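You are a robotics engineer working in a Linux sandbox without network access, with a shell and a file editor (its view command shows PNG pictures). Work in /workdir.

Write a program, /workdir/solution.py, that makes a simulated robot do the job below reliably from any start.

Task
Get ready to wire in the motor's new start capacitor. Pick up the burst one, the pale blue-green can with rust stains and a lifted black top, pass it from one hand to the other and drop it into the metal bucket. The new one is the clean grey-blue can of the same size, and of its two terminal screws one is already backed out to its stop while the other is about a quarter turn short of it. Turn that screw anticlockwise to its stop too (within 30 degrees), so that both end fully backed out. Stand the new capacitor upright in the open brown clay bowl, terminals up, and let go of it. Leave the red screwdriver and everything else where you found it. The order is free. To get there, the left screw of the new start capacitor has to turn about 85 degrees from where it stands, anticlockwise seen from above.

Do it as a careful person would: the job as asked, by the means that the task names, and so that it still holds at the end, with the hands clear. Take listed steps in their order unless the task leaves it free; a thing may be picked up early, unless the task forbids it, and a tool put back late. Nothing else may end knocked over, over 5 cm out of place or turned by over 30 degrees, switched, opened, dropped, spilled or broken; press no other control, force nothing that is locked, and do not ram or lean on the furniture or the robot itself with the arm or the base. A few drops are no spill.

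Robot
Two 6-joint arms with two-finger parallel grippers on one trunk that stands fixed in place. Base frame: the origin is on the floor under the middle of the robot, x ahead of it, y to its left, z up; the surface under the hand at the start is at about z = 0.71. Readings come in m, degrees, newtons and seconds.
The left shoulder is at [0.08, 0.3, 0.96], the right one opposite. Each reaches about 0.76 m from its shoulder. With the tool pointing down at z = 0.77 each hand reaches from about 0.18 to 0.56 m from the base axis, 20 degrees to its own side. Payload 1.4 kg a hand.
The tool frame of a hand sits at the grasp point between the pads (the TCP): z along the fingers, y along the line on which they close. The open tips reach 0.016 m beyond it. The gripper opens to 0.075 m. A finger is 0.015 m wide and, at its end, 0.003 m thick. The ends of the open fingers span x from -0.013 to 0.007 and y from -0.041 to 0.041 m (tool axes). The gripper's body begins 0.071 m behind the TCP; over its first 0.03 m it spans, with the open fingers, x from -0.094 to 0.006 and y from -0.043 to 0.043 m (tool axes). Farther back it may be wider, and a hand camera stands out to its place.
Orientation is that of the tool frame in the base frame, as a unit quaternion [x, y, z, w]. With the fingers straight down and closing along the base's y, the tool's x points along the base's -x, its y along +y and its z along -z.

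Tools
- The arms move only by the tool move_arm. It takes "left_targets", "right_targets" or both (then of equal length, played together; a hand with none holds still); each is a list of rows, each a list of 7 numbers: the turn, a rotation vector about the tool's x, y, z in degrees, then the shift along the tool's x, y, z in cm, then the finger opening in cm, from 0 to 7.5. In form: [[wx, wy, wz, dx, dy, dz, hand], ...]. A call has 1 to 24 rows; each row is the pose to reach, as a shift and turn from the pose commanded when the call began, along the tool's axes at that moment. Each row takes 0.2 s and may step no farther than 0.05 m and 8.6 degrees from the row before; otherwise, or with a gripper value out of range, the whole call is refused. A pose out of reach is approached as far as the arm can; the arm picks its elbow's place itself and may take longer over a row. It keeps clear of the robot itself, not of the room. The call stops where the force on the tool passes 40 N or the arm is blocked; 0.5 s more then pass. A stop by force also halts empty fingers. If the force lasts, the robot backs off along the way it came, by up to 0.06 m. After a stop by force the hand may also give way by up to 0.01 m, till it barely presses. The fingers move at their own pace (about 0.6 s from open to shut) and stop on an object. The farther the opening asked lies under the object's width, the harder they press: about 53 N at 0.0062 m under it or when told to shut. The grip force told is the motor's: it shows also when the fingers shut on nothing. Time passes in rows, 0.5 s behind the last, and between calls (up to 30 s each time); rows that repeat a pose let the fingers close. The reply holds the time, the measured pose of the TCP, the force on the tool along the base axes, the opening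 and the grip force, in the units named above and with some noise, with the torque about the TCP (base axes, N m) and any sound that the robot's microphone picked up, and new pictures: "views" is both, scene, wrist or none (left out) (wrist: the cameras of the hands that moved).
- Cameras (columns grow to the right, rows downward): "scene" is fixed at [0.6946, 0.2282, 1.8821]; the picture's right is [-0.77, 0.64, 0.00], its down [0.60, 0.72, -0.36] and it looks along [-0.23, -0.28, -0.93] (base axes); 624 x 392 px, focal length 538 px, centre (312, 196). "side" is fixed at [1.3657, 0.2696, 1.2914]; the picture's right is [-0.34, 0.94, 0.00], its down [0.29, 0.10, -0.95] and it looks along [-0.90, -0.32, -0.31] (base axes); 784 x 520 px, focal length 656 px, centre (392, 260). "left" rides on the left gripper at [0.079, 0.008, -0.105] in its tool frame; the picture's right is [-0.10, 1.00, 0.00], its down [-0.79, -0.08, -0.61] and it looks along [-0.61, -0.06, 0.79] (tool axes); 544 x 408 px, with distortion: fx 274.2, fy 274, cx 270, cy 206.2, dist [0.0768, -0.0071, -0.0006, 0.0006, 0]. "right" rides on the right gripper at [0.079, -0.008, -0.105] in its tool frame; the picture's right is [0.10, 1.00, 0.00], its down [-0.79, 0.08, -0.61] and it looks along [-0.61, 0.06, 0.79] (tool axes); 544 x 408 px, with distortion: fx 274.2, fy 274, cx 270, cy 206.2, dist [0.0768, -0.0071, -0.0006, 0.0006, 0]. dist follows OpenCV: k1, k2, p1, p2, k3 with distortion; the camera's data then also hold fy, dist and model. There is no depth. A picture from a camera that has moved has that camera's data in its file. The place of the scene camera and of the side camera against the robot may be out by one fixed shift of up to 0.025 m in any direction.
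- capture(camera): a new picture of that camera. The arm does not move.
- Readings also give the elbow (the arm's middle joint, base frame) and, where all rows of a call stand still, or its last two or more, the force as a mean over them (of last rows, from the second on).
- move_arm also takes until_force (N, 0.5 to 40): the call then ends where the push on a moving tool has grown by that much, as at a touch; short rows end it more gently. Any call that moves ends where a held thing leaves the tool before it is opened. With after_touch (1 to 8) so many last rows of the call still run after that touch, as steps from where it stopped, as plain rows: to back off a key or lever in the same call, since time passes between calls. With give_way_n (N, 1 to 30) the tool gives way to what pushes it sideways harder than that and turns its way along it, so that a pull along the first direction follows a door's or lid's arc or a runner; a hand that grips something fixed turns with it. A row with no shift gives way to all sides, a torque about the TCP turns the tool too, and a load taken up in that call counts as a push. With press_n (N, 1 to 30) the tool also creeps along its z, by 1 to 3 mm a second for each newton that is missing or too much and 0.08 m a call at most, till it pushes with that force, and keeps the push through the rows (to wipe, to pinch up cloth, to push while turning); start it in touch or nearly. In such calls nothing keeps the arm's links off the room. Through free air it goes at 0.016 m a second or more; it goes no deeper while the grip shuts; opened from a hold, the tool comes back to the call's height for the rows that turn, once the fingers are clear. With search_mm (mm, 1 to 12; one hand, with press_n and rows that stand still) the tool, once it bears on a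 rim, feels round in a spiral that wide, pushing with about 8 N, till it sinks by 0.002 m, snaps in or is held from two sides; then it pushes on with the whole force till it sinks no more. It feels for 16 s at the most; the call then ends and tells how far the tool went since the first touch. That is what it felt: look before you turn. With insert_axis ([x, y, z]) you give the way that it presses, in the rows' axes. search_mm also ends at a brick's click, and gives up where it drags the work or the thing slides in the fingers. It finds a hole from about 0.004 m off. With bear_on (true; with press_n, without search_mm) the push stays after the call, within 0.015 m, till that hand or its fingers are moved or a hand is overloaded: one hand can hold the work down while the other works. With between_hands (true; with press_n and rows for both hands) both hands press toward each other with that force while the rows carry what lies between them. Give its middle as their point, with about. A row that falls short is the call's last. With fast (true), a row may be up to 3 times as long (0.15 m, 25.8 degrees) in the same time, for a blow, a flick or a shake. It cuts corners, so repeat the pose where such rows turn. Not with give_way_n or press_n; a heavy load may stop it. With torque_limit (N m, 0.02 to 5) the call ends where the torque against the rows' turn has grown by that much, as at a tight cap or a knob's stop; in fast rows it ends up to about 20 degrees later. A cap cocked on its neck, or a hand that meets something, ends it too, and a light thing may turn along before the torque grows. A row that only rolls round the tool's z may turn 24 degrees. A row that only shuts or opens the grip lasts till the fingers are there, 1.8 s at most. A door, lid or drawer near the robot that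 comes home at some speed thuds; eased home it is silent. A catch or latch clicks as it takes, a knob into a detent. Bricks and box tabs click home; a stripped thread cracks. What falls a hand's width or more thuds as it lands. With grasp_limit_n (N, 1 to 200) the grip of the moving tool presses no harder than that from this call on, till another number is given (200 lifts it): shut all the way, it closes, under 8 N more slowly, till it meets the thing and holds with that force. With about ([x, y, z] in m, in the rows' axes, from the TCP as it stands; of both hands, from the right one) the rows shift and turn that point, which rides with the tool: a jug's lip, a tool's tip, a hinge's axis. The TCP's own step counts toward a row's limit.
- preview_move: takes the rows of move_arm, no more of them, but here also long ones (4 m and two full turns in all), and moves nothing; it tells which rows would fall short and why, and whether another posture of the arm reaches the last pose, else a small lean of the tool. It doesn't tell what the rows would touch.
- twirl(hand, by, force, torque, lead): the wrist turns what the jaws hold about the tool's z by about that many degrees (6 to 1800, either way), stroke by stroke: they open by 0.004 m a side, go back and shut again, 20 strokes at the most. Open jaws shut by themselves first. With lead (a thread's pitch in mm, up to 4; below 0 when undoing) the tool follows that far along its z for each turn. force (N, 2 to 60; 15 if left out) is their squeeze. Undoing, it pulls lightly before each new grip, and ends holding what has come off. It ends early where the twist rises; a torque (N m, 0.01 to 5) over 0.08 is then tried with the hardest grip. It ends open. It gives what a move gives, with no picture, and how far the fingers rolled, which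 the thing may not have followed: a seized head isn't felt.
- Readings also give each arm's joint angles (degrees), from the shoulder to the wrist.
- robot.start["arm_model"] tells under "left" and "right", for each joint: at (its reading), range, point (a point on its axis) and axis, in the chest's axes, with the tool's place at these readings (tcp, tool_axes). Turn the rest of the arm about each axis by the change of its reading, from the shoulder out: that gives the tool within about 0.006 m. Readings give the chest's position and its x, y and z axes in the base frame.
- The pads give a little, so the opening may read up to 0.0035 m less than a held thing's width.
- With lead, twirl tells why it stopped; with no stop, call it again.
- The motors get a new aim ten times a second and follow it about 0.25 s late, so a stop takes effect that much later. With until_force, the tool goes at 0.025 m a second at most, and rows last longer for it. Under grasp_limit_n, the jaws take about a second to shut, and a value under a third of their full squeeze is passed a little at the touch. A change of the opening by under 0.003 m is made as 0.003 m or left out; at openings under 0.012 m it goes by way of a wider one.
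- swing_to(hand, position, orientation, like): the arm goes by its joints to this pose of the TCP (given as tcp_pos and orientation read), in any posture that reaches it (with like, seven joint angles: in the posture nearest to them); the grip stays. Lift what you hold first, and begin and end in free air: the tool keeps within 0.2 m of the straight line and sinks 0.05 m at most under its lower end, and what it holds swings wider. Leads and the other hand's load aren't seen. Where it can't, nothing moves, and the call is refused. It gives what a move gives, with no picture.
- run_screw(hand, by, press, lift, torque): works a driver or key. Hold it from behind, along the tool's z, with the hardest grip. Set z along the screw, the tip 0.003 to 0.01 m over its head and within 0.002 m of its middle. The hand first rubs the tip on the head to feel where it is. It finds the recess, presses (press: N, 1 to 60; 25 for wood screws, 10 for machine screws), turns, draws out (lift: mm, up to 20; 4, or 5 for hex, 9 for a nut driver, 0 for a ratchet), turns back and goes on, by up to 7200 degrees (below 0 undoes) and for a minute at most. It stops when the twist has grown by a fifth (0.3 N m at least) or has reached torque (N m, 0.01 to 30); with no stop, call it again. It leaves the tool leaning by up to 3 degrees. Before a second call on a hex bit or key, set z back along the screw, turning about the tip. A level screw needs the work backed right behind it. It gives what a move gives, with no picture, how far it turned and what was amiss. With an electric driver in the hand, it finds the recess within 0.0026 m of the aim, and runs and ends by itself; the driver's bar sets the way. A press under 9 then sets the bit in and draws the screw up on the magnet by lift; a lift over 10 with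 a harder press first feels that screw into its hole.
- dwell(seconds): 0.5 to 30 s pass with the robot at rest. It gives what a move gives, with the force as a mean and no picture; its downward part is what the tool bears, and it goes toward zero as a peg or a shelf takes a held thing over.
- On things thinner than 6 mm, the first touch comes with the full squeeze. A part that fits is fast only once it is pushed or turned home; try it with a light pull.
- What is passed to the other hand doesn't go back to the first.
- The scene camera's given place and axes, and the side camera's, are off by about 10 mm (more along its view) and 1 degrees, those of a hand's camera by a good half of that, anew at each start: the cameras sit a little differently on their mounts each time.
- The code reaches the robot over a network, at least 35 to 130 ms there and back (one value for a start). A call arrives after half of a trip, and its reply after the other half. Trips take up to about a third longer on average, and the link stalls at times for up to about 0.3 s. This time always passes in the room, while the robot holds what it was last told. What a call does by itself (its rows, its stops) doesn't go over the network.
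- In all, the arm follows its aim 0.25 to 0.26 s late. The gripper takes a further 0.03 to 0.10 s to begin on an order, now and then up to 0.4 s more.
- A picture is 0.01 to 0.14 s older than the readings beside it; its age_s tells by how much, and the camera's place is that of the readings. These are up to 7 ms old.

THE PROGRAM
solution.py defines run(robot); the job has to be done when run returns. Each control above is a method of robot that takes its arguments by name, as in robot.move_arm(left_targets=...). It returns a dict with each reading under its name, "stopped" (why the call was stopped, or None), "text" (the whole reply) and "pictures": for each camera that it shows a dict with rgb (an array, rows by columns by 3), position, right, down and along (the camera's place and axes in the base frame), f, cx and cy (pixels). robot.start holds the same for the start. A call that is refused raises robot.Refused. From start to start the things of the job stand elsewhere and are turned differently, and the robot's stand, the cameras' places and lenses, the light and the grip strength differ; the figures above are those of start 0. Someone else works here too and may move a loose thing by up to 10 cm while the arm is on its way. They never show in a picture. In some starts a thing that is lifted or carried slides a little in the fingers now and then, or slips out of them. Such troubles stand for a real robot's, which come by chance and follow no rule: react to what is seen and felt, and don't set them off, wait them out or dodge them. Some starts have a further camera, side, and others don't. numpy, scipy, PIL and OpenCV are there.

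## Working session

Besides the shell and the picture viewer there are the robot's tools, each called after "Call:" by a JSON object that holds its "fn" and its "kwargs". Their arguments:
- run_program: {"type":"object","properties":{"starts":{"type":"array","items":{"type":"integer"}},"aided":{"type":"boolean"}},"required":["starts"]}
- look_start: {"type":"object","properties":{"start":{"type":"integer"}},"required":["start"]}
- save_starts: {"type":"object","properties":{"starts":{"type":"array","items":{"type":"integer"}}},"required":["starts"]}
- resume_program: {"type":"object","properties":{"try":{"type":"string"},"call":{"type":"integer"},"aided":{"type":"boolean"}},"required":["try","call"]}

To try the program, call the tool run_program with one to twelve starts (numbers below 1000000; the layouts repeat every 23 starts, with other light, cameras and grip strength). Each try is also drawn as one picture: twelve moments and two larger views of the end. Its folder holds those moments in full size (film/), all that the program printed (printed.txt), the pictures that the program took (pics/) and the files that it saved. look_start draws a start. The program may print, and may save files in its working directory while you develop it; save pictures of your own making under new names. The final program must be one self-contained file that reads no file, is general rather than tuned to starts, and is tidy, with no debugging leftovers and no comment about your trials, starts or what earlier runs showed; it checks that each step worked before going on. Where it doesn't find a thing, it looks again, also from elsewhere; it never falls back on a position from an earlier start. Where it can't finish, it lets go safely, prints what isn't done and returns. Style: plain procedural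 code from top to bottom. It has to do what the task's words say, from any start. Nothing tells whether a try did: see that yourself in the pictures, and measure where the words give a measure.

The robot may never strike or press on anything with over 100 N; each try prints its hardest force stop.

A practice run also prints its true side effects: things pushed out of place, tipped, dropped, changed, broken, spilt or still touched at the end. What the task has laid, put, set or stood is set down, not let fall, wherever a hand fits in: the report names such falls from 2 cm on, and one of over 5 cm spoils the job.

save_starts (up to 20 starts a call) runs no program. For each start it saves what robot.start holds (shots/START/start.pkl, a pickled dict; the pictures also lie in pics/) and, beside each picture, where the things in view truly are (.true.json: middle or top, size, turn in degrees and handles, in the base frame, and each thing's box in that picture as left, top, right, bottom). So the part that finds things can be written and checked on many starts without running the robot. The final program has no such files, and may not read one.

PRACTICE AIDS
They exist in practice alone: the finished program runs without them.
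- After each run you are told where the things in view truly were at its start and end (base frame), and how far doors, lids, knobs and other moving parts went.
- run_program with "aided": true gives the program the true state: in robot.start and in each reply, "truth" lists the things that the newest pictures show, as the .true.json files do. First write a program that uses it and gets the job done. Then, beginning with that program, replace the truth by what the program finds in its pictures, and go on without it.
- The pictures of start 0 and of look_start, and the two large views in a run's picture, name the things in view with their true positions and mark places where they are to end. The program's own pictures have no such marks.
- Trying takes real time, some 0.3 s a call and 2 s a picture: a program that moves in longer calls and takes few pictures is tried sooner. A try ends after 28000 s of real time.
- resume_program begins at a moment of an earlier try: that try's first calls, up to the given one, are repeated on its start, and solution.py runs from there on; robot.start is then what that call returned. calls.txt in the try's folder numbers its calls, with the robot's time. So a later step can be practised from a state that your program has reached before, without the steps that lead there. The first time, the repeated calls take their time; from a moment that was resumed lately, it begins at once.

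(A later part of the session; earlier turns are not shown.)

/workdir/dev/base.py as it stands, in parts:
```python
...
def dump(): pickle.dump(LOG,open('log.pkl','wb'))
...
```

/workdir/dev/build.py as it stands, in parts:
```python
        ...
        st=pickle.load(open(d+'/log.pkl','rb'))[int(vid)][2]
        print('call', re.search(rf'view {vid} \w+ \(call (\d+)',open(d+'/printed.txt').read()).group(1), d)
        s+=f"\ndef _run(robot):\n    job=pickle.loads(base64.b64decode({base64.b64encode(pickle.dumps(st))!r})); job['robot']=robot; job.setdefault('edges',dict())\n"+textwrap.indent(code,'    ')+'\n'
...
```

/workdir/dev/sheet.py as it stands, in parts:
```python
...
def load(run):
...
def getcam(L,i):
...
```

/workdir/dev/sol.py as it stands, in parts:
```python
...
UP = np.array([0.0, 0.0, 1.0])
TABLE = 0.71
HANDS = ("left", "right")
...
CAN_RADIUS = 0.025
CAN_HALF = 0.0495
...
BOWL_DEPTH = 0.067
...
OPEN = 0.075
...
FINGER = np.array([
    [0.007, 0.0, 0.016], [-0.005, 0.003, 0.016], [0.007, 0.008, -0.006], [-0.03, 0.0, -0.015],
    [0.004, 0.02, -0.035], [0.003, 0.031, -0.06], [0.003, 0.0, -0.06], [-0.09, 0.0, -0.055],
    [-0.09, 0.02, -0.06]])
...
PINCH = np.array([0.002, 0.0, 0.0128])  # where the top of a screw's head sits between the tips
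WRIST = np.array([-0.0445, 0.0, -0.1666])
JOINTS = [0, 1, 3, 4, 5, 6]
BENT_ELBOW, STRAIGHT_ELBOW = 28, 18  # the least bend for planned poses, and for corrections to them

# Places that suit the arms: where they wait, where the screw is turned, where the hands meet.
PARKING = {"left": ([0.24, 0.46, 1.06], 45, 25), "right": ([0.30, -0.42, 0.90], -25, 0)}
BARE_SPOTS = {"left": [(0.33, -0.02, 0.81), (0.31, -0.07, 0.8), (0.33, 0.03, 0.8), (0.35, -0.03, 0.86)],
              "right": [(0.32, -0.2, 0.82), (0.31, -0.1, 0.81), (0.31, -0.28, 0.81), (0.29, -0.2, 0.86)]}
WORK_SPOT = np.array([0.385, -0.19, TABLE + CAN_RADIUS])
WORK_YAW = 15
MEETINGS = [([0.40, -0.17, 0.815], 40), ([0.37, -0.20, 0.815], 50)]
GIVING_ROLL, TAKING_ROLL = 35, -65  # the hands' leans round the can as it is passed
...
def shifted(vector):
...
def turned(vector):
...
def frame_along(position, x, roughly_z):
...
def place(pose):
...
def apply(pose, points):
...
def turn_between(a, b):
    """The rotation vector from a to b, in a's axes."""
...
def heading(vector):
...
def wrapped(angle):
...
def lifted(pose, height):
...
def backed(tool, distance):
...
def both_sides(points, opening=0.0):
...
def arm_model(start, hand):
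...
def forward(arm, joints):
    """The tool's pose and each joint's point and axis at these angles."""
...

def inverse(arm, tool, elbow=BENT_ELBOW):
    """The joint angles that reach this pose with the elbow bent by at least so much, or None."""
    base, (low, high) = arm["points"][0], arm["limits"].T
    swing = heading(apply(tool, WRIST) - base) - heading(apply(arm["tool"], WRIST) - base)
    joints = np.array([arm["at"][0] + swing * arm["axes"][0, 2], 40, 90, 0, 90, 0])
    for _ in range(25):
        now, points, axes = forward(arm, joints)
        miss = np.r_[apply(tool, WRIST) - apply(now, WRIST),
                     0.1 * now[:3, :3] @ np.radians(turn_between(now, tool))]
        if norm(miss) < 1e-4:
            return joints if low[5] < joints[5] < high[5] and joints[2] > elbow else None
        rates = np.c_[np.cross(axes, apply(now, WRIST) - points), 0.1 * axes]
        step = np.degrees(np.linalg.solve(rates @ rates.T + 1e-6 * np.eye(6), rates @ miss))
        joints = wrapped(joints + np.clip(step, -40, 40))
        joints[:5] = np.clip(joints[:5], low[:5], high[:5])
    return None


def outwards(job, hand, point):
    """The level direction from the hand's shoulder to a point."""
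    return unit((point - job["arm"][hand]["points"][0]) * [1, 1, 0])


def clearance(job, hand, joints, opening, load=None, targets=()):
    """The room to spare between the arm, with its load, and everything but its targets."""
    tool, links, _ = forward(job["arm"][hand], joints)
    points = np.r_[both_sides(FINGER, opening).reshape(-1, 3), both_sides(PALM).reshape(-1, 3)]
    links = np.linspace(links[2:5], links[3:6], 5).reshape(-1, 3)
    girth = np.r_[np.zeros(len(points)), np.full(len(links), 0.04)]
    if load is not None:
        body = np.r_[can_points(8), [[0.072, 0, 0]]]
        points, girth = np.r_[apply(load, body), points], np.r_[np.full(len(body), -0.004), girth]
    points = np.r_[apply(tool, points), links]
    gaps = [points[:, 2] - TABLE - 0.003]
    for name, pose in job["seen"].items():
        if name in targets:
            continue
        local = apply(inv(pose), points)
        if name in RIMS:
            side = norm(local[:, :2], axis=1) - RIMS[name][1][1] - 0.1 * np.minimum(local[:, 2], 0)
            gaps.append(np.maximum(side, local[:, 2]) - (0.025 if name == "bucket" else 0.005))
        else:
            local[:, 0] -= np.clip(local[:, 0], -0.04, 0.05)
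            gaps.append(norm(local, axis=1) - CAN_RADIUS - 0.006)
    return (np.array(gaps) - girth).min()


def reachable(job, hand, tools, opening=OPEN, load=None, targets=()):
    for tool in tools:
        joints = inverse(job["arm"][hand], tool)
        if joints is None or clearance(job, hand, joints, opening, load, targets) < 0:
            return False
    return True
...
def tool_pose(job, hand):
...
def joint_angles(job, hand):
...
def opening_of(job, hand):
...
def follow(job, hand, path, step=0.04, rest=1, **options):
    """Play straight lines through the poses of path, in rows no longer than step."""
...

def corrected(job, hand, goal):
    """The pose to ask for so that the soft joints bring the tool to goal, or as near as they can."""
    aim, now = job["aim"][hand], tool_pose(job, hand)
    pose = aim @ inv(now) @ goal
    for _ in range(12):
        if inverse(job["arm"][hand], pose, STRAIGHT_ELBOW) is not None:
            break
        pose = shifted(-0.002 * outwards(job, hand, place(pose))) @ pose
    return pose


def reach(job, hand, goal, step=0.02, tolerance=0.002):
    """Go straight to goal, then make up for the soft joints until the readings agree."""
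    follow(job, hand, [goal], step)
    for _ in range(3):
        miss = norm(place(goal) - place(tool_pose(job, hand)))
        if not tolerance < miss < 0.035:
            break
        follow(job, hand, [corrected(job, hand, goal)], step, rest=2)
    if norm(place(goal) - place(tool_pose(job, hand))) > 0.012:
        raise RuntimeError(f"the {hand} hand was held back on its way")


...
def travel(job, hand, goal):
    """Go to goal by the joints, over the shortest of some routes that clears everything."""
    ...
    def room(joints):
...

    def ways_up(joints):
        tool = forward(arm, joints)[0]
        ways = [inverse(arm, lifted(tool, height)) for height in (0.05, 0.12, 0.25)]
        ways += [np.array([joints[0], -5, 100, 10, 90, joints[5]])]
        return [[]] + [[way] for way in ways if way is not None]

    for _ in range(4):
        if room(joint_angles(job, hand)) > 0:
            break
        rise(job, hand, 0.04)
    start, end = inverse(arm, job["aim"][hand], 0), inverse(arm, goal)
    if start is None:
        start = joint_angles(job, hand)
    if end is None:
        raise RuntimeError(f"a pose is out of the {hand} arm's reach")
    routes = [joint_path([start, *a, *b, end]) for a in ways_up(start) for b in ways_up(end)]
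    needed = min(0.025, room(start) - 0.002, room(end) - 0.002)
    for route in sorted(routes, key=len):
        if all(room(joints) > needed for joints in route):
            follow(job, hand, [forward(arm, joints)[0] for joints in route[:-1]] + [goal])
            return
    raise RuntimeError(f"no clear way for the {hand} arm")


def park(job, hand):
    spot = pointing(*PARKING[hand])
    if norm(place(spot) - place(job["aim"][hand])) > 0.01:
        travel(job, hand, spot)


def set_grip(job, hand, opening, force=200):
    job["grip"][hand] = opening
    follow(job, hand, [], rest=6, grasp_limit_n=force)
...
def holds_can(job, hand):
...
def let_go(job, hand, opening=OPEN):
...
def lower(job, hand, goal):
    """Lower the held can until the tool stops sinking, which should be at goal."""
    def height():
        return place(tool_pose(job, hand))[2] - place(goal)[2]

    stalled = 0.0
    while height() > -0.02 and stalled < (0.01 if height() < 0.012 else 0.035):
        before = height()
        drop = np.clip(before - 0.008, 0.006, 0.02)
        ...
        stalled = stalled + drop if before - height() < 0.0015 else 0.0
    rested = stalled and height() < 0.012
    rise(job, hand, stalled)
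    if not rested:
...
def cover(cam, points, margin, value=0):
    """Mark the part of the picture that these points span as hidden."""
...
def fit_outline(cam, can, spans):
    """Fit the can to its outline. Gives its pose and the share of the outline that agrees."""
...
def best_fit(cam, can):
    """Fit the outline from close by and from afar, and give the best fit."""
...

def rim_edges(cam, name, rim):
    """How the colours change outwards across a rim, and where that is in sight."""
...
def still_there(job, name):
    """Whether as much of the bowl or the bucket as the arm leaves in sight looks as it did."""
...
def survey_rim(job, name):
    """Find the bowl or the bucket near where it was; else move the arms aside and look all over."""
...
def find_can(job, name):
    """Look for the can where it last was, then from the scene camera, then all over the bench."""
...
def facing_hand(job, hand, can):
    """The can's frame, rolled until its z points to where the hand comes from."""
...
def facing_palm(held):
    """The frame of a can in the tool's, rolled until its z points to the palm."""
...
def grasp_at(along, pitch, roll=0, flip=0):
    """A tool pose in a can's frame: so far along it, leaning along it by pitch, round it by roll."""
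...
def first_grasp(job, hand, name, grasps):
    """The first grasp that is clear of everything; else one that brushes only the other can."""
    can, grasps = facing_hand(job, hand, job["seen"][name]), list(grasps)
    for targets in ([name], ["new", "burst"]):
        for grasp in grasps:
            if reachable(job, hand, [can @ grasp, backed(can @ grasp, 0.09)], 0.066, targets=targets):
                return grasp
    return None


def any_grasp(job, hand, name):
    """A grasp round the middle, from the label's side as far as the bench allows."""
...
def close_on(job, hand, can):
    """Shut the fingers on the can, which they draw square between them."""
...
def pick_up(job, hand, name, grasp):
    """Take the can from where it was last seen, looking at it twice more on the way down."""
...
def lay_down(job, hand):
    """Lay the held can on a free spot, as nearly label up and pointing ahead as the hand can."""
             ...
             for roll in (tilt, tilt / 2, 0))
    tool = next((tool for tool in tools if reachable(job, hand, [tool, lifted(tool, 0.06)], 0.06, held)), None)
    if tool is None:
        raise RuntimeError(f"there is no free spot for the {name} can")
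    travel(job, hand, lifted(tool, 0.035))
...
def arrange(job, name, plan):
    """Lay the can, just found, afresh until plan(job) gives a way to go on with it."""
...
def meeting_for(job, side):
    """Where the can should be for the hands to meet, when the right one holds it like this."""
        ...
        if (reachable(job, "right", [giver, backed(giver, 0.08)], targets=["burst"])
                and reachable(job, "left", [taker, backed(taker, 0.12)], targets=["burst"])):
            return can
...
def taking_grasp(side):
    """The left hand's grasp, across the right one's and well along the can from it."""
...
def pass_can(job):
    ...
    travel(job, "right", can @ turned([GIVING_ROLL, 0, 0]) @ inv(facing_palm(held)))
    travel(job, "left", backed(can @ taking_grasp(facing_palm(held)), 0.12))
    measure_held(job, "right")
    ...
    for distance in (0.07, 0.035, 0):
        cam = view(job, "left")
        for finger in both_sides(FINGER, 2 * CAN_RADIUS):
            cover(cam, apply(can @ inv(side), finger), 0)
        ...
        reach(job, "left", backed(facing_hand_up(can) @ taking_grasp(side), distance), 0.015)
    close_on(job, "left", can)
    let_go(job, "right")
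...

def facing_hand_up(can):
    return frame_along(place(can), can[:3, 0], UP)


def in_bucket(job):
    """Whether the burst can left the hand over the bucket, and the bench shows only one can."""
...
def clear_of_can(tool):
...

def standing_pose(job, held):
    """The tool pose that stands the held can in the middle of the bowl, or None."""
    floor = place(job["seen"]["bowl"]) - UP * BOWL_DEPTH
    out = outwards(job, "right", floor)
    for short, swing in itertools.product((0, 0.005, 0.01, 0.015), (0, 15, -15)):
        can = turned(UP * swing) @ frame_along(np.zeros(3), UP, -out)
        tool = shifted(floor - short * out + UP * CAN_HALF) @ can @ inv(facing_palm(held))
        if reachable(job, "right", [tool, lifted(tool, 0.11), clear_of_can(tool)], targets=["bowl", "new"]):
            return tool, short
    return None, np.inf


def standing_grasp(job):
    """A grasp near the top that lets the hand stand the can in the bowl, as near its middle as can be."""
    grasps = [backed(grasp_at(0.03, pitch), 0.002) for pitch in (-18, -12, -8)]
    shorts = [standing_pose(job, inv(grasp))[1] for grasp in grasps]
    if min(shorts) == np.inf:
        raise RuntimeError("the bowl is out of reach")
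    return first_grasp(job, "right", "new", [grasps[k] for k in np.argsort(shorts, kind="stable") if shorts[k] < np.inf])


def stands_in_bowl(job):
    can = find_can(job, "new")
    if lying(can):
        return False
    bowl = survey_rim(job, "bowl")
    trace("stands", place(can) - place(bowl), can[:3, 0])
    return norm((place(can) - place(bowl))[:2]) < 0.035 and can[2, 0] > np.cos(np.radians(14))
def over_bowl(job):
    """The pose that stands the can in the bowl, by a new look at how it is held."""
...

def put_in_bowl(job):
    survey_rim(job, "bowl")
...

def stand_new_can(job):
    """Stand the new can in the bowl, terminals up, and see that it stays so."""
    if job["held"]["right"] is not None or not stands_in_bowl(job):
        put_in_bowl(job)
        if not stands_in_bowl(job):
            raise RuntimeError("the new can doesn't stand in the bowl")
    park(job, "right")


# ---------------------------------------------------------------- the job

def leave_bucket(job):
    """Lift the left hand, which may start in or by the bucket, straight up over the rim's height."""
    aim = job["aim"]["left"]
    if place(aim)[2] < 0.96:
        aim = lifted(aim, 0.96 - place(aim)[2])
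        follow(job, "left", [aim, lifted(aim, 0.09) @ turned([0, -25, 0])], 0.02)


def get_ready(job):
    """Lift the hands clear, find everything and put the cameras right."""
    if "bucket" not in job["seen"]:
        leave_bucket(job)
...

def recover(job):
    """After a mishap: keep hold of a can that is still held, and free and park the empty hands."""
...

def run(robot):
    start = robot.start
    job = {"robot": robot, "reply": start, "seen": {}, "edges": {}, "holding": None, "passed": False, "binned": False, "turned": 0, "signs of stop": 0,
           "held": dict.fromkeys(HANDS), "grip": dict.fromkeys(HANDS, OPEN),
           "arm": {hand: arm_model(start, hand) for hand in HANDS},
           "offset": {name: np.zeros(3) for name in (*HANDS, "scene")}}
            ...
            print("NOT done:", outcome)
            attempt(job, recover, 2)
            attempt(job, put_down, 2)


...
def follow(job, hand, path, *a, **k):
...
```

```bash
cd /workdir; python3 - <<'EOF'
import re
p='dev/src/a.py'; s=open(p).read()
def rep(a,b,cnt=1):
    global s
    assert s.count(a)==cnt,(a,s.count(a)); s=s.replace(a,b)
rep('''BENT_ELBOW, STRAIGHT_ELBOW = 28, 18  # the least bend for planned poses, and for corrections to them
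''','''# The least bend of an elbow: for a pose with reach to spare, for any planned one, for a correction.
EASY_ELBOW, BENT_ELBOW, STRAIGHT_ELBOW = 42, 28, 18
TRUNK = np.array([0.16, 0.2, 0.97])  # how far the robot's body goes ahead, sideways and up
''')
rep('''    """The room to spare between the arm, with its load, and everything but its targets."""''',
'''    """The room to spare between the arm, with its load, and each thing but its targets."""''')
rep('''    gaps = [points[:, 2] - TABLE - 0.003]
''','''    gaps = [points[:, 2] - TABLE - 0.003, (np.abs(points) - TRUNK).max(1)]
''')
rep('''    return (np.array(gaps) - girth).min()


def reachable(job, hand, tools, opening=OPEN, load=None, targets=()):
    for tool in tools:
        joints = inverse(job["arm"][hand], tool)
        if joints is None or clearance(job, hand, joints, opening, load, targets) < 0:
''','''    return (np.array(gaps) - girth).min(1)


def reachable(job, hand, tools, opening=OPEN, load=None, targets=(), elbow=BENT_ELBOW):
    for tool in tools:
        joints = inverse(job["arm"][hand], tool, elbow)
        if joints is None or clearance(job, hand, joints, opening, load, targets).min() < 0:
''')
rep('''def corrected(job, hand, goal):
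    """The pose to ask for so that the soft joints bring the tool to goal, or as near as they can."""
    aim, now = job["aim"][hand], tool_pose(job, hand)
    pose = aim @ inv(now) @ goal
    for _ in range(12):
        if inverse(job["arm"][hand], pose, STRAIGHT_ELBOW) is not None:
            break
        pose = shifted(-0.002 * outwards(job, hand, place(pose))) @ pose
    return pose
''','''def within_reach(job, hand, pose):
    """The pose, drawn in a little towards the shoulder if the arm is too short for it."""
    for _ in range(12):
        if inverse(job["arm"][hand], pose, STRAIGHT_ELBOW) is not None:
            break
        pose = shifted(-0.002 * outwards(job, hand, place(pose))) @ pose
    return pose


def corrected(job, hand, goal):
    """The pose to ask for so that the soft joints bring the tool to goal."""
    return within_reach(job, hand, job["aim"][hand] @ inv(tool_pose(job, hand)) @ goal)
''')
rep('''    follow(job, hand, [goal], step)
    for _ in range(3):
''','''    goal = within_reach(job, hand, goal)
    follow(job, hand, [goal], step)
    for _ in range(3):
''')
rep('''    if norm(place(goal) - place(tool_pose(job, hand))) > 0.012:
''','''    if norm(place(goal) - place(tool_pose(job, hand))) > 0.015:
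''')
rep('''        if room(joint_angles(job, hand)) > 0:
''','''        if np.delete(room(joint_angles(job, hand)), 1).min() > 0:
''')
rep('''    needed = min(0.025, room(start) - 0.002, room(end) - 0.002)
    for route in sorted(routes, key=len):
        if all(room(joints) > needed for joints in route):
''','''    needed = np.minimum(np.minimum(room(start), room(end)) - 0.004, 0.025)
    for route in sorted(routes, key=len):
        if all((room(joints) > needed).all() for joints in route):
''')
open(p,'w').write(s)
EOF
python3 dev/build.py; cd dev; cat > t5.py <<'EOF'
import pickle,itertools,sys,numpy as np
from multiprocessing import Pool
from sheet import load
from sol import *
L=load('017_start63'); job=L[27][2]; job['seen']={}
def ok(a):
    hand,x,y,yaw=a
    job['seen']={'burst':shifted([x,y,TABLE+CAN_RADIUS])@turned(UP*yaw)}
    return any_grasp(job,hand,'burst') is not None
if __name__=='__main__':
    hand=sys.argv[1]
    xs=np.arange(0.66,0.29,-0.04) if hand=='left' else np.arange(0.74,0.29,-0.04); ys=np.arange(0.12,-0.30,-0.04)
    with Pool(8) as P:
        out=[np.reshape(P.map(ok,[(hand,x,y,yaw) for x in xs for y in ys]),(len(xs),-1)) for yaw in (-20,0,20,45,90)]
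    print('y from',ys[0],'to',ys[-1],' yaws -20,0,20,45,90')
    for i,x in enumerate(xs): print('%.2f'%x,'   '.join(''.join('#' if v else '.' for v in o[i]) for o in out))
EOF
nproc; time python3 t5.py left; time python3 t5.py right
```

```text
1491 lines
2
Still running in the background as job /tmp/bash_jobs.1000/b390fa4c7479 (pid 4355).
```

```bash
sleep 240; cat /tmp/bash_jobs.1000/b390fa4c7479/stdout /tmp/bash_jobs.1000/b390fa4c7479/stderr
```

```text
1491 lines
2
y from 0.12 to -0.2800000000000001  yaws -20,0,20,45,90
0.66 #######....   #######....   #####......   ###........   ####.......
0.62 ########...   ########...   ######.....   ####.......   #######....
0.58 #########..   #########..   #######....   #####......   ########...
0.54 ##########.   #########..   ########...   ######.....   ##########.
0.50 ###########   ##########.   ########...   #######....   ###########
0.46 ###########   ##########.   #########..   ########...   ###########
0.42 ###########   ##########.   #########..   #########..   ###########
0.38 ###########   ##########.   ##########.   ##########.   ###########
0.34 ###########   ##########.   ##########.   ###########   ###########
0.30 ##########.   ##########.   ##########.   ###########   ###########

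real	11m0.001s
user	21m17.756s
sys	0m0.270s
```

```bash
kill -- -$(cat /tmp/bash_jobs.1000/b390fa4c7479/pid); cd /workdir/dev; cat > t6.py <<'EOF'
import time,numpy as np
from sheet import load
from sol import *
L=load('017_start63'); job=L[27][2]; arm=job['arm']['right']
np.set_printoptions(precision=4,suppress=True,linewidth=200)
print(arm['at'],'\n',arm['points'],'\n',arm['axes'],'\n',arm['tool'])
print(apply(inv(arm['tool']),arm['points']))
q=np.array([10,40,80,20,90,0.])
t=time.time()
for _ in range(200): T=forward(arm,q)[0]
print((time.time()-t)/200)
t=time.time()
for _ in range(50): inverse(arm,T)
print((time.time()-t)/50)
t=time.time()
for _ in range(50): inverse(arm,shifted([0.3,0,0])@T)
print((time.time()-t)/50)
EOF
python3 t6.py
```

```text
[ 0.26 26.78 93.28 59.59 89.62 -0.23] 
 [[ 0.0598 -0.2999  0.9193]
 [ 0.0798 -0.2998  0.9602]
 [ 0.1987 -0.2992  1.1959]
 [ 0.4408 -0.2981  1.1251]
 [ 0.4808 -0.298   1.0513]
 [ 0.4415 -0.2979  1.0158]] 
 [[ 0.      0.      1.    ]
 [-0.0046  1.      0.    ]
 [-0.0046  1.      0.    ]
 [-0.0046  1.      0.    ]
 [-1.     -0.0046 -0.0061]
 [ 0.0061  0.0066 -1.    ]] 
 [[-0.9999 -0.0086  0.0061  0.3983]
 [-0.0086  0.9999  0.0066 -0.2974]
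 [-0.0061  0.0066 -1.      0.8845]
 [ 0.      0.      0.      1.    ]]
[[ 0.3383  0.0006 -0.0369]
 [ 0.318   0.0008 -0.0776]
 [ 0.1977  0.002  -0.3126]
 [-0.044   0.0005 -0.2403]
 [-0.0835 -0.0002 -0.1663]
 [-0.044  -0.     -0.131 ]]
0.0001738870143890381
0.0011627769470214844
0.011812286376953125
```

```bash
cd /workdir/dev; cat > t6.py <<'EOF'
import time,numpy as np,pickle,glob
from sol import *
np.set_printoptions(precision=4,suppress=True,linewidth=200)
for k in (0,1,5,17,33):
    st=pickle.load(open(f'../shots/{k}/start.pkl','rb'))
    for hand in HANDS:
        arm=arm_model(st,hand); P=arm['points']; W=apply(arm['tool'],WRIST)
        d=np.diff(np.r_[P[:4],[W]],axis=0); r=np.hypot(d[:,0],d[:,1])*np.sign(d[:,0]); lean=np.degrees(np.arctan2(r,d[:,2]))%360
        print(k,hand,P[0],norm(d,axis=1),r[0].round(4),d[0,2].round(4),(lean[1:]-np.cumsum(arm['at'][1:4])).round(2),arm['axes'].sum(1).round(0),arm['at'][[0,4,5]])
print(arm_model(st,'left')['limits'].T,arm['limits'].T)
EOF
python3 t6.py
```

```text
0 left [0.0601 0.2999 0.9192] [0.0455 0.264  0.2522 0.0737] 0.02 0.0409 [ -0.01 -13.76  -0.47] [-1.  1.  1.  1.  1.  1.] [-0.25 90.34 -0.31]
0 right [ 0.0601 -0.3001  0.9192] [0.0455 0.264  0.2523 0.0737] 0.02 0.0409 [ -0.   -13.76  -0.35] [ 1.  1.  1.  1. -1. -1.] [-0.24 90.55 -0.26]
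1 left [0.0602 0.3    0.9192] [0.0455 0.264  0.2523 0.0737] 0.02 0.0409 [  0.   -13.74  -0.38] [-1.  1.  1.  1.  1.  1.] [ 0.32 90.51 -0.26]
1 right [ 0.0602 -0.3     0.9192] [0.0455 0.264  0.2522 0.0737] 0.02 0.0409 [  0.   -13.74  -0.37] [ 1.  1.  1.  1. -1. -1.] [-0.3  90.45 -0.23]
5 left [0.06   0.3    0.9192] [0.0455 0.264  0.2522 0.0737] 0.02 0.0409 [  0.01 -13.75  -0.37] [-1.  1.  1.  1.  1.  1.] [ 0.12 89.51 -0.28]
5 right [ 0.06   -0.3     0.9192] [0.0455 0.264  0.2521 0.0738] 0.02 0.0409 [  0.01 -13.76  -0.45] [ 1.  1.  1.  1. -1. -1.] [-0.28 89.66 -0.06]
17 left [0.0602 0.2999 0.9191] [0.0455 0.264  0.2523 0.0737] 0.02 0.0409 [ -0.   -13.76  -0.39] [-1.  1.  1.  1.  1.  1.] [-0.29 90.39 -0.26]
17 right [ 0.0602 -0.3001  0.9191] [0.0455 0.2639 0.2523 0.0737] 0.02 0.0409 [ -0.   -13.78  -0.38] [ 1.  1.  1.  1. -1. -1.] [-0.25 89.68 -0.22]
33 left [0.0599 0.3002 0.919 ] [0.0455 0.264  0.2523 0.0737] 0.02 0.0409 [ -0.01 -13.76  -0.32] [-1.  0.  0.  0.  1.  1.] [-36.17  89.41 -36.07]
33 right [ 0.0599 -0.2998  0.919 ] [0.0455 0.264  0.2522 0.0738] 0.02 0.0409 [ -0.   -13.77  -0.38] [ 1.  1.  1.  1. -1. -1.] [-0.21 89.66 -0.3 ]
[[-145.  -85.    5.  -85.    5. -115.]
 [ 170.  115.  172.   85.  175.  115.]] [[-145.  -85.    5.  -85.    5. -115.]
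 [ 170.  115.  172.   85.  175.  115.]]
```

```bash
cd /workdir; python3 - <<'EOF'
p='dev/src/a.py'; s=open(p).read()
a=s.index('def inverse('); b=s.index('def outwards(')
s=s[:a]+'''def inverse(arm, tool, elbow=BENT_ELBOW):
    """The joint angles that reach this pose with the elbow bent by at least so much, or None."""
    tool = shifted(-arm["points"][0]) @ tool
    swing = heading(apply(tool, WRIST))
    tool = turned(UP * -swing) @ tool
    lean, yaw, roll = Rotation.from_matrix(tool[:3, :3]).as_euler("YXZ", degrees=True)
    x, _, z = apply(tool, WRIST) - WRIST_LINK * turned([0, lean, 0])[:3, 2] - SHOULDER
    cosine = (x * x + z * z - UPPER_ARM ** 2 - FOREARM ** 2) / (2 * UPPER_ARM * FOREARM)
    if abs(cosine) >= 1:
        return None
    sine, mirror = np.sqrt(1 - cosine ** 2), arm["axes"][0, 2]
    upper = heading([z, x]) - heading([UPPER_ARM + FOREARM * cosine, FOREARM * sine])
    bend = heading([cosine, sine]) + ELBOW_SET
    joints = wrapped(np.array([mirror * swing, upper, bend, lean - upper - bend + WRIST_SET,
                               90 + mirror * yaw, mirror * roll]))
    low, high = arm["limits"].T
    return joints if bend > elbow and (low < joints).all() and (joints < high).all() else None


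'''+s[b:]
s=s.replace('''WRIST = np.array([-0.0445, 0.0, -0.1666])
JOINTS = [0, 1, 3, 4, 5, 6]
''','''WRIST = np.array([-0.0445, 0.0, -0.1666])

# The arms: the joints that move, the links' lengths, and how far elbow and wrist read when straight.
JOINTS = [0, 1, 3, 4, 5, 6]
SHOULDER = np.array([0.02, 0.0, 0.0409])
UPPER_ARM, FOREARM, WRIST_LINK = 0.264, 0.2523, 0.0737
ELBOW_SET, WRIST_SET = 13.76, 0.38
''').replace("EASY_ELBOW, BENT_ELBOW, STRAIGHT_ELBOW = 42, 28, 18","EASY_ELBOW, BENT_ELBOW, STRAIGHT_ELBOW = 48, 28, 18")
open(p,'w').write(s)
EOF
python3 dev/build.py; cd dev; cat > t6.py <<'EOF'
import time,numpy as np,pickle,glob
from sol import *
np.set_printoptions(precision=3,suppress=True,linewidth=200)
rng=np.random.default_rng(0)
for k in (0,33):
    st=pickle.load(open(f'../shots/{k}/start.pkl','rb'))
    for hand in HANDS:
        arm=arm_model(st,hand); E=[];M=[]; none=0; t=time.time()
        for _ in range(500):
            q=rng.uniform([-60,-20,19,-80,20,-110],[90,95,140,80,160,110]); T=forward(arm,q)[0]
            if place(T)[2]<0.71 or norm(apply(T,WRIST)[:2]-arm['points'][0,:2])<0.12 or (apply(T,WRIST)-arm['points'][0])@(turned(UP*q[0]*arm['axes'][0,2])[:3,0])<0: continue
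            r=inverse(arm,T,0)
            if r is None: none+=1; continue
            E.append(np.abs(r-q)); T2=forward(arm,r)[0]; M.append([1000*norm(place(T2)-place(T)),norm(turn_between(T,T2))])
        print(hand,len(E),none,np.max(E,0),np.median(E,0),np.max(M,0),time.time()-t)
EOF
python3 t6.py
```

```text
1497 lines
left 400 0 [0.278 0.981 2.037 1.451 0.275 0.392] [0.056 0.087 0.111 0.439 0.033 0.035] [1.908 0.392] 0.3388645648956299
right 382 0 [0.257 0.642 1.206 1.045 0.149 0.45 ] [0.042 0.066 0.099 0.432 0.022 0.027] [1.822 0.38 ] 0.32225656509399414
left 396 0 [0.24  1.228 2.474 1.302 0.188 0.494] [0.048 0.065 0.097 0.424 0.03  0.025] [1.898 0.382] 0.326876163482666
right 389 0 [0.262 1.007 1.988 1.401 0.216 0.265] [0.048 0.072 0.111 0.433 0.029 0.026] [1.885 0.389] 0.3233222961425781
```

```bash
cd /workdir; sed -i 's/ + WRIST_SET,/,/; s/^ELBOW_SET, WRIST_SET = 13.76, 0.38/ELBOW_SET = 13.76/; s/and how far elbow and wrist read when straight/and what a straight elbow reads/; s/WRIST = np.array(\[-0.0445, 0.0, -0.1666\])/WRIST = np.array([-0.044, 0.0, -0.1663])/' dev/src/a.py; python3 dev/build.py; cd dev; python3 t6.py; sed -i 's/Pool(8)/Pool(2)/' t5.py; time python3 t5.py right
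```

```text
1497 lines
left 399 0 [0.033 0.641 1.309 0.665 0.03  0.057] [0.006 0.035 0.071 0.056 0.004 0.006] [0.432 0.013] 0.30741095542907715
right 382 0 [0.036 0.588 1.18  0.585 0.036 0.051] [0.005 0.038 0.068 0.051 0.004 0.006] [0.336 0.009] 0.3013148307800293
left 396 0 [0.023 0.812 1.649 0.832 0.027 0.08 ] [0.004 0.058 0.087 0.07  0.003 0.005] [0.362 0.013] 0.3170156478881836
right 389 0 [0.035 0.85  1.732 0.885 0.026 0.055] [0.006 0.059 0.101 0.077 0.004 0.006] [0.421 0.013] 0.3090827465057373
y from 0.12 to -0.2800000000000001  yaws -20,0,20,45,90
0.74 .....######   ...########   ....#######   ...########   ...........
0.70 ...########   ..#########   ..#########   .##########   ...........
0.66 ..#########   ###########   ###########   ###########   ...########
0.62 .##########   ###########   ###########   ###########   ###########
0.58 ###########   ###########   ###########   ###########   ###########
0.54 ###########   ###########   ###########   ###########   ###########
0.50 ###########   ###########   ###########   ###########   ###########
0.46 ###########   ###########   ###########   ###########   ###########
0.42 ###########   ###########   ###########   ###########   ###########
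0.38 ###########   ###########   ###########   ###########   ###########
0.34 ###########   ###########   ###########   ###########   ###########
0.30 ###########   ###########   ###########   ###########   ###########
real	0m21.634s
user	0m40.874s
sys	0m0.140s
```

```bash
cd /workdir; sed -n "236,242p" runs/017_start62/printed.txt | cut -c1-150; python3 dev/sheet.py 017_start62 2 1.2 27 29
```

```text
  view 28 scene (call 165)
    sight bowl 0.6958 [ 0.7914 -0.0983  0.786 ]
  view 29 right (call 166)
    label unlike 0.2462
    held right 0 [-0.0001  0.0002  0.0026] [-0.9845  0.0026  0.1755] [-0.0001  0.0002  0.0026] [-0.9845  0.0026  0.1755]
    label 0.6991 58 0.0741
    held right 0.3544 [0.0064 0.     0.0236] [-0.9812 -0.0045  0.193 ] [-0.0001  0.0002  0.0026] [-0.9845  0.0026  0.1755]
```

View /workdir/dev/m1.png

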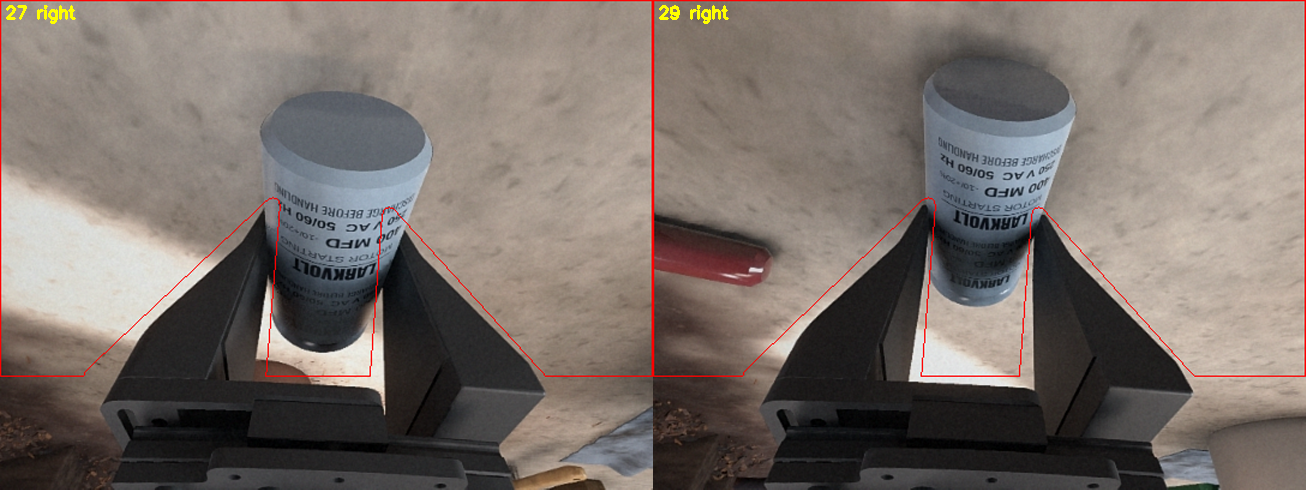

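```bash
cd /workdir; python3 - <<'EOF'
def edit(p):
    global s,path
    path=p; s=open(p).read()
def rep(a,b,cnt=1):
    global s
    assert s.count(a)==cnt,(a,s.count(a)); s=s.replace(a,b); open(path,'w').write(s)
edit('dev/src/a.py')
rep('''MEETINGS = [([0.40, -0.17, 0.815], 40), ([0.37, -0.20, 0.815], 50)]''',
    '''MEETINGS = [([0.435, -0.145, 0.815], 20), ([0.41, -0.19, 0.815], 12), ([0.43, -0.18, 0.85], 18)]''')
rep('''def clearance(job, hand, joints, opening, load=None, targets=()):
    """The room to spare between the arm, with its load, and each thing but its targets."""''',
'''def clearance(job, hand, joints, opening, load=None, targets=(), brush=0.0):
    """The room to spare between the arm, with its load, and each thing but its targets.

    The cans and the bowl, which give way, may be brushed by so much.
    """''')
rep('''            gaps.append(np.maximum(side, local[:, 2]) - (0.025 if name == "bucket" else 0.005))''',
    '''            margin = 0.025 if name == "bucket" else 0.005 - brush
            gaps.append(np.maximum(side, local[:, 2]) - margin)''')
rep('''CAN_RADIUS - 0.006)''','''CAN_RADIUS - 0.006 + brush)''')
rep('''def reachable(job, hand, tools, opening=OPEN, load=None, targets=(), elbow=BENT_ELBOW):
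    for tool in tools:
        joints = inverse(job["arm"][hand], tool, elbow)
        if joints is None or clearance(job, hand, joints, opening, load, targets).min() < 0:
''','''def reachable(job, hand, tools, opening=OPEN, elbow=BENT_ELBOW, **options):
    for tool in tools:
        joints = inverse(job["arm"][hand], tool, elbow)
        if joints is None or clearance(job, hand, joints, opening, **options).min() < 0:
''')
rep('''        travel(job, hand, spot)

''','''        travel(job, hand, spot)
        if norm(place(spot) - place(tool_pose(job, hand))) > 0.012 and job["held"][hand] is None:
            job["aim"][hand] = tool_pose(job, hand)

''')
rep('''    """Lower the held can until the tool stops sinking, which should be at goal."""''',
    '''    """Lower the held can until the tool stops sinking: at goal, or above if the can has slid."""''')
rep('''(0.01 if height() < 0.012 else 0.035)''','''(0.01 if height() < 0.012 else 0.03)''')
rep('''    rested = stalled and height() < 0.012
''','''    rested = stalled and height() < 0.032
''')

edit('dev/src/b.py')
rep('''def rim_edges(''','''def measure_offered(job, guess, side):
    """The pose of the can in the right hand as the left hand's camera sees it, or None.

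    The errors of both arms add up here, so the search is wide.
    """
    cam = view(job, "left")
    shifts = itertools.product((0, -0.018, 0.018, -0.036, 0.036), repeat=2)
    fits = [fit_outline(cam, shifted(cam["pose"][:3, :2] @ shift) @ guess, (20, 12, 6, 3, 2))
            for shift in shifts]
    can = max(fits, key=lambda fit: fit[1] - 2 * norm(place(fit[0]) - place(guess)))[0]
    can = frame_along(place(can), can[:3, 0], guess[:3, 2])
    for finger in both_sides(FINGER, 2 * CAN_RADIUS):
        cover(cam, apply(can @ inv(side), finger), 0)
    can, share = best_fit(cam, can)
    trace("taking", place(can), can[:3, 0], place(guess), share)
    if share < 0.5 or norm(place(can) - place(guess)) > 0.06 or can[:3, 0] @ guess[:3, 0] < 0.9:
        return None
    return frame_along(place(can), can[:3, 0], guess[:3, 2])


def rim_edges(''')

edit('dev/src/c.py')
rep('''    """The first grasp that is clear of everything; else one that brushes only the other can."""
    can, grasps = facing_hand(job, hand, job["seen"][name]), list(grasps)
    for targets in ([name], ["new", "burst"]):
        for grasp in grasps:
            if reachable(job, hand, [can @ grasp, backed(can @ grasp, 0.09)], 0.066, targets=targets):
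                return grasp
    return None
''','''    """The first of the grasps that brush other things least, with reach to spare if there is one."""
    can = facing_hand(job, hand, job["seen"][name])
    for brush, elbow, grasp in itertools.product((0, 0.008, 0.02), (EASY_ELBOW, BENT_ELBOW), grasps):
        tools = [can @ grasp, backed(can @ grasp, 0.09)]
        if reachable(job, hand, tools, 0.066, elbow, targets=[name], brush=brush):
            return grasp
    return None
''')
rep('''    tool = next((tool for tool in tools if reachable(job, hand, [tool, lifted(tool, 0.06)], 0.06, held)), None)
''','''    tool = next((tool for tool in tools
                 if reachable(job, hand, [tool, lifted(tool, 0.06)], 0.06, load=held)), None)
''')
rep('''reachable(job, "left", [taker, backed(taker, 0.12)], targets=["burst"])''','''reachable(job, "left", [taker, backed(taker, 0.11)], targets=["burst"])''')
rep('''taking_grasp(facing_palm(held)), 0.12))''','''taking_grasp(facing_palm(held)), 0.11))''')
a=s.index('''        cam = view(job, "left")
        for finger in both_sides'''); b=s.index('''    close_on(job, "left", can)''')
rep(s[a:b],'''        can = measure_offered(job, can, side)
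        if can is None or not holds_can(job, "right"):
            raise RuntimeError("the left hand doesn't see the can in the right one")
        grasp = frame_along(place(can), can[:3, 0], UP) @ taking_grasp(side)
        reach(job, "left", backed(grasp, distance), 0.015)
''')
rep('''def facing_hand_up(can):
    return frame_along(place(can), can[:3, 0], UP)


''','')
a=s.index('def standing_pose('); b=s.index('def stands_in_bowl(')
rep(s[a:b],'''def standing_pose(job, held):
    """The tool pose that stands the held can in the bowl, or None; how far off the middle it is.

    The can may lean a little as it is set down, since it rights itself.
    """
    floor = place(job["seen"]["bowl"]) - UP * BOWL_DEPTH
    out = outwards(job, "right", floor)
    for short, lean, swing in itertools.product((0, 0.005, 0.01, 0.015), (0, 3, -3, 6), (0, 15, -15)):
        can = turned(UP * swing) @ frame_along(np.zeros(3), UP, -out) @ turned([0, lean, 0])
        tool = shifted(floor - short * out + UP * CAN_HALF) @ can @ inv(facing_palm(held))
        tools = [tool, lifted(tool, 0.11), clear_of_can(tool)]
        if reachable(job, "right", tools, targets=["bowl", "new"]):
            return tool, short + 0.001 * abs(lean)
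    return None, np.inf


def standing_grasp(job):
    """A grasp near the top with which the hand can stand the can nearest the bowl's middle."""
    grasps = [backed(grasp_at(0.03, pitch), 0.002) for pitch in (-18, -14, -10)]
    costs = [standing_pose(job, inv(grasp))[1] for grasp in grasps]
    if min(costs) == np.inf:
        raise RuntimeError("the bowl is out of reach")
    order = [k for k in np.argsort(costs, kind="stable") if costs[k] < np.inf]
    return first_grasp(job, "right", "new", [grasps[k] for k in order])


''')
a=s.index('def put_in_bowl('); b=s.index('# ---------------------------------------------------------------- the job')
rep(s[a:b],'''def stand_new_can(job):
    """Stand the new can in the bowl, terminals up, and see that it stays so."""
    if job["held"]["right"] is None:
        find_can(job, "new")
        survey_rim(job, "bowl")
        pick_up(job, "right", "new", arrange(job, "new", standing_grasp))
    survey_rim(job, "bowl")
    travel(job, "right", lifted(over_bowl(job), BOWL_DEPTH + 0.05))
    tool = over_bowl(job)
    follow(job, "right", [corrected(job, "right", lifted(tool, BOWL_DEPTH + 0.02))], 0.01, rest=2)
    if not still_there(job, "bowl"):
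        raise RuntimeError("the bowl isn't where it was")
    lower(job, "right", over_bowl(job))
    can = tool_pose(job, "right") @ job["held"]["right"]
    let_go(job, "right")
    job["seen"]["new"] = can
    follow(job, "right", [clear_of_can(job["aim"]["right"])], 0.012, rest=2)
    if not stands_in_bowl(job):
        raise RuntimeError("the new can doesn't stand in the bowl")


''')
rep('''    """Stand the new can in the bowl, terminals up, and see that it stays so."""
    if job["held"]["right"] is None:
''','''    """Stand the new can in the bowl, terminals up, and see that it stays so."""
    if job["held"]["right"] is not None and job["holding"] != "new":
        lay_down(job, "right")
    if job["held"]["right"] is None:
''')
a=s.index('def recover('); b=s.index('def run(')
rep(s[a:b],'''def free_hand(job, hand):
    """Note where a lost can should be, open the fingers and back away from what they are at."""
    if job["held"][hand] is not None:
        x, y, _ = apply(tool_pose(job, hand), place(job["held"][hand]))
        job["seen"][job["holding"]] = shifted([x, y, TABLE + CAN_RADIUS])
        job["held"][hand] = None
    if job["grip"][hand] == 0:
        set_grip(job, hand, min(OPEN, opening_of(job, hand) + 0.007))
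    away = backed(job["aim"][hand], 0.06)
    if place(away)[2] < 0.92 and reachable(job, hand, [away], targets=job["seen"]):
        follow(job, hand, [within_reach(job, hand, away)], 0.015)
    set_grip(job, hand, OPEN)


def succeeds(step, job, *arguments):
    try:
        step(job, *arguments)
    except (RuntimeError, job["robot"].Refused) as mishap:
        print(f"{step.__name__}: {mishap}")
        return False
    return True


def recover(job):
    """After a mishap: keep hold of a can that is still held, and free and park the empty hands."""
    for hand in HANDS:
        if job["held"][hand] is not None and holds_can(job, hand):
            succeeds(measure_held, job, hand)
        else:
            succeeds(free_hand, job, hand)
            succeeds(park, job, hand)


def put_down(job):
    for hand in HANDS:
        if job["held"][hand] is not None:
            lay_down(job, hand)
        park(job, hand)


def attempt(job, step, tries):
    """Do a step, beginning it again after each mishap. Tells whether it got done."""
    for _ in range(tries):
        if succeeds(step, job):
            return True
        recover(job)
    return False


''')
rep('''            attempt(job, recover, 2)
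            attempt(job, put_down, 2)
''','''            attempt(job, put_down, 3)
    attempt(job, put_down, 3)
''')
rep('''    job = {"robot": robot, "reply": start, "seen": {}, "edges": {}, "holding": None, "passed": False, "binned": False, "turned": 0, "signs of stop": 0,
''','''    job = {"robot": robot, "reply": start, "seen": {}, "edges": {}, "holding": None,
           "passed": False, "binned": False, "turned": 0, "signs of stop": 0,
''')
EOF
cat > dev/src/dev.py <<'EOF'


# ---- development only
import pickle, sys, traceback, builtins
np.set_printoptions(precision=4, suppress=True, linewidth=220)
LOG, COUNT, TRUTH, SPY, LINES = [], [0], [None], [False], []
def note(*a): LINES.append(' '.join(str(x) for x in a))
def print(*a):
    note(*a); builtins.print(*a)
def trace(*a): note('   ', *[round(float(x), 4) if isinstance(x, (float, np.floating)) else x for x in a])
_view, _run, _follow = view, run, follow
def view(job, name):
    cam = _view(job, name)
    keep = {k: v for k, v in cam.items() if k != 'log'}
    keep['rgb'] = cam['rgb'].astype(np.uint8); keep['clear'] = cam['clear'].astype(np.uint8)
    state = {k: pickle.loads(pickle.dumps(v)) for k, v in job.items() if k not in ('robot', 'reply')}
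    state['reply'] = {k: v for k, v in job['reply'].items() if k != 'pictures'}
    LOG.append((name, keep, state, TRUTH[0]))
    note(f'  view {len(LOG) - 1} {name} (call {COUNT[0]})')
    return cam
class Spy:
    def __init__(s, r): s.r, s.start, s.Refused = r, r.start, r.Refused
    def capture(s, **k):
        COUNT[0] += 1; rep = s.r.capture(**k); TRUTH[0] = rep.get('truth'); return rep
    def move_arm(s, **k):
        COUNT[0] += 1; rep = s.r.move_arm(**k)
        extra = [l for l in rep['text'].split('\n') if not l.startswith(('clock', 'left_', 'right_', 'chest', 'right joints', 'left joints', 'stops so far'))]
        if extra: note('  TEXT', ' | '.join(extra)[:330])
        return rep
def follow(job, hand, path, *a, **k):
    who = sys._getframe(1).f_code.co_name + '<' + sys._getframe(2).f_code.co_name
    try: return _follow(job, hand, path, *a, **k)
    finally:
        r = job['reply']; t = tool_pose(job, hand)
        note(f"  {COUNT[0]} t{r['clock']} {hand[0]} {who} p", place(t).round(3), 'err', (1000 * (place(t) - place(job['aim'][hand]))).round(0), turn_between(job['aim'][hand], t).round(1), 'F', r[hand + '_wrist_force'], 'o', r[hand + '_opening'], 'q', joint_angles(job, hand).round(0))
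        if SPY[0]:
            view(job, 'scene')
            th = TRUTH[0]['things'] if isinstance(TRUTH[0], dict) else TRUTH[0]
            if job['held'][hand] is not None:
                c = t @ job['held'][hand]; note('      est', place(c), c[:3, 0])
            for x in th or []:
                if x['name'] in ('new start capacitor', 'clay bowl'): note('      TRUE', x['name'], x['centre'], x['yaw'], x['tilt'], x['foot_top_z'])
def run(robot):
    try: _run(Spy(robot))
    except Exception: print(traceback.format_exc())
    finally:
        pickle.dump(LOG, open('log.pkl', 'wb')); open('trace.txt', 'w').write('\n'.join(LINES) + '\n')
EOF
sed -i "s#open(d+'/printed.txt').read()#open(d+('/trace.txt' if glob.glob(d+'/trace.txt') else '/printed.txt')).read()#" dev/build.py; python3 dev/build.py
cd dev; cat > t1.py <<'EOF'
from sheet import *
import sol,glob,os
from sol import *
np.set_printoptions(precision=4,suppress=True,linewidth=200)
sol.trace=lambda *a: print('   ',*a)
for d in sorted(glob.glob('../runs/01[47]*')):
    run=os.path.basename(d); L=pickle.load(open(d+'/log.pkl','rb')); print(run); prev=None
    for i,(name,_,job,_) in enumerate(L):
        if name=='left' and job['held']['right'] is not None:
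            cam=getcam(L,i); sol.view=lambda j,n: cam
            side=facing_palm(job['held']['right']); can=tool_pose(job,'right')@side
            if prev is not None and prev[0]==i-1 and prev[1] is not None: can=prev[1]
            prev=(i,measure_offered(job,can,side))
for b in ((0.665,-0.1),(0.79,-0.098),(0.818,-0.2),(0.78,0.0)):
    job['seen']={'bowl':shifted([*b,0.786])}
    print(b,[standing_pose(job,inv(backed(grasp_at(0.03,p),0.002)))[1] for p in (-25,-18,-14,-10,-6,-3,0)])
job['seen']={}
for p in (5,10,18,25,30): print(p,meeting_for(job,facing_palm(inv(grasp_at(0.028,p))))[:3,3])
EOF
python3 t1.py
```

```text
1521 lines
014_start1
    taking [ 0.3969 -0.1808  0.8082] [ 0.7815  0.6198 -0.0719] [ 0.401  -0.1727  0.8051] 0.979381443298969
    taking [ 0.3994 -0.1775  0.8087] [ 0.7926  0.6052 -0.075 ] [ 0.3969 -0.1808  0.8082] 0.9882352941176471
    taking [ 0.3997 -0.177   0.8104] [ 0.7715  0.6336 -0.0574] [ 0.3994 -0.1775  0.8087] 0.9361702127659575
014_start4
    taking [ 0.3987 -0.1843  0.813 ] [0.7811 0.624  0.0197] [ 0.4018 -0.1719  0.8052] 0.9263157894736842
    taking [ 0.3979 -0.1812  0.8138] [0.7724 0.6346 0.0254] [ 0.3987 -0.1843  0.813 ] 0.9146341463414634
    taking [ 0.397  -0.1811  0.8134] [0.7576 0.6517 0.036 ] [ 0.3979 -0.1812  0.8138] 0.9111111111111111
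017_start49
    taking [ 0.407  -0.181   0.8151] [0.7624 0.6414 0.0859] [ 0.4025 -0.1717  0.8032] 0.9634146341463414
    taking [ 0.4062 -0.1806  0.8149] [0.7612 0.6425 0.0874] [ 0.407  -0.181   0.8151] 0.9523809523809523
    taking [ 0.4042 -0.1818  0.8149] [0.7461 0.6584 0.099 ] [ 0.4062 -0.1806  0.8149] 0.9411764705882353
017_start51
    taking [ 0.4056 -0.1832  0.8006] [ 0.742   0.67   -0.0224] [ 0.4015 -0.1708  0.8053] 0.9139784946236559
    taking [ 0.4055 -0.1795  0.8035] [0.6797 0.7324 0.0403] [ 0.4056 -0.1832  0.8006] 0.9090909090909091
    taking [ 0.4043 -0.1807  0.804 ] [0.6693 0.7415 0.0464] [ 0.4055 -0.1795  0.8035] 0.946236559139785
017_start57
    taking [ 0.4125 -0.1796  0.7947] [ 0.761   0.6486 -0.0111] [ 0.4034 -0.1732  0.8038] 0.9529411764705882
    taking [ 0.4143 -0.178   0.7978] [ 0.763   0.6464 -0.0077] [ 0.4125 -0.1796  0.7947] 0.9642857142857143
    taking [ 0.4146 -0.1785  0.7989] [0.7415 0.6709 0.0082] [ 0.4143 -0.178   0.7978] 0.956989247311828
017_start62
    taking [ 0.406  -0.1736  0.81  ] [0.7238 0.6899 0.0121] [ 0.4008 -0.1722  0.8029] 0.9629629629629629
    taking [ 0.4052 -0.1738  0.8104] [0.73   0.6834 0.0112] [ 0.406  -0.1736  0.81  ] 0.9878048780487805
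    taking [ 0.4042 -0.1754  0.81  ] [0.724  0.6896 0.0159] [ 0.4052 -0.1738  0.8104] 0.9759036144578314
017_start63
    taking [ 0.3914 -0.1906  0.83  ] [ 0.7236  0.6734 -0.1513] [ 0.4027 -0.1732  0.8032] 0.9479166666666666
017_start68
(0.665, -0.1) [0.0, 0.0, 0.0, 0.0, 0.0, 0.003, 0.006]
(0.79, -0.098) [inf, 0.008, 0.003, 0.0, 0.0, 0.003, 0.006]
(0.818, -0.2) [inf, 0.013000000000000001, 0.008, 0.008, 0.005, 0.008, 0.016]
(0.78, 0.0) [inf, inf, inf, inf, inf, inf, inf]
5 [ 0.435 -0.145  0.815]
10 [ 0.435 -0.145  0.815]
18 [ 0.435 -0.145  0.815]
25 [ 0.435 -0.145  0.815]
30 [ 0.435 -0.145  0.815]
```

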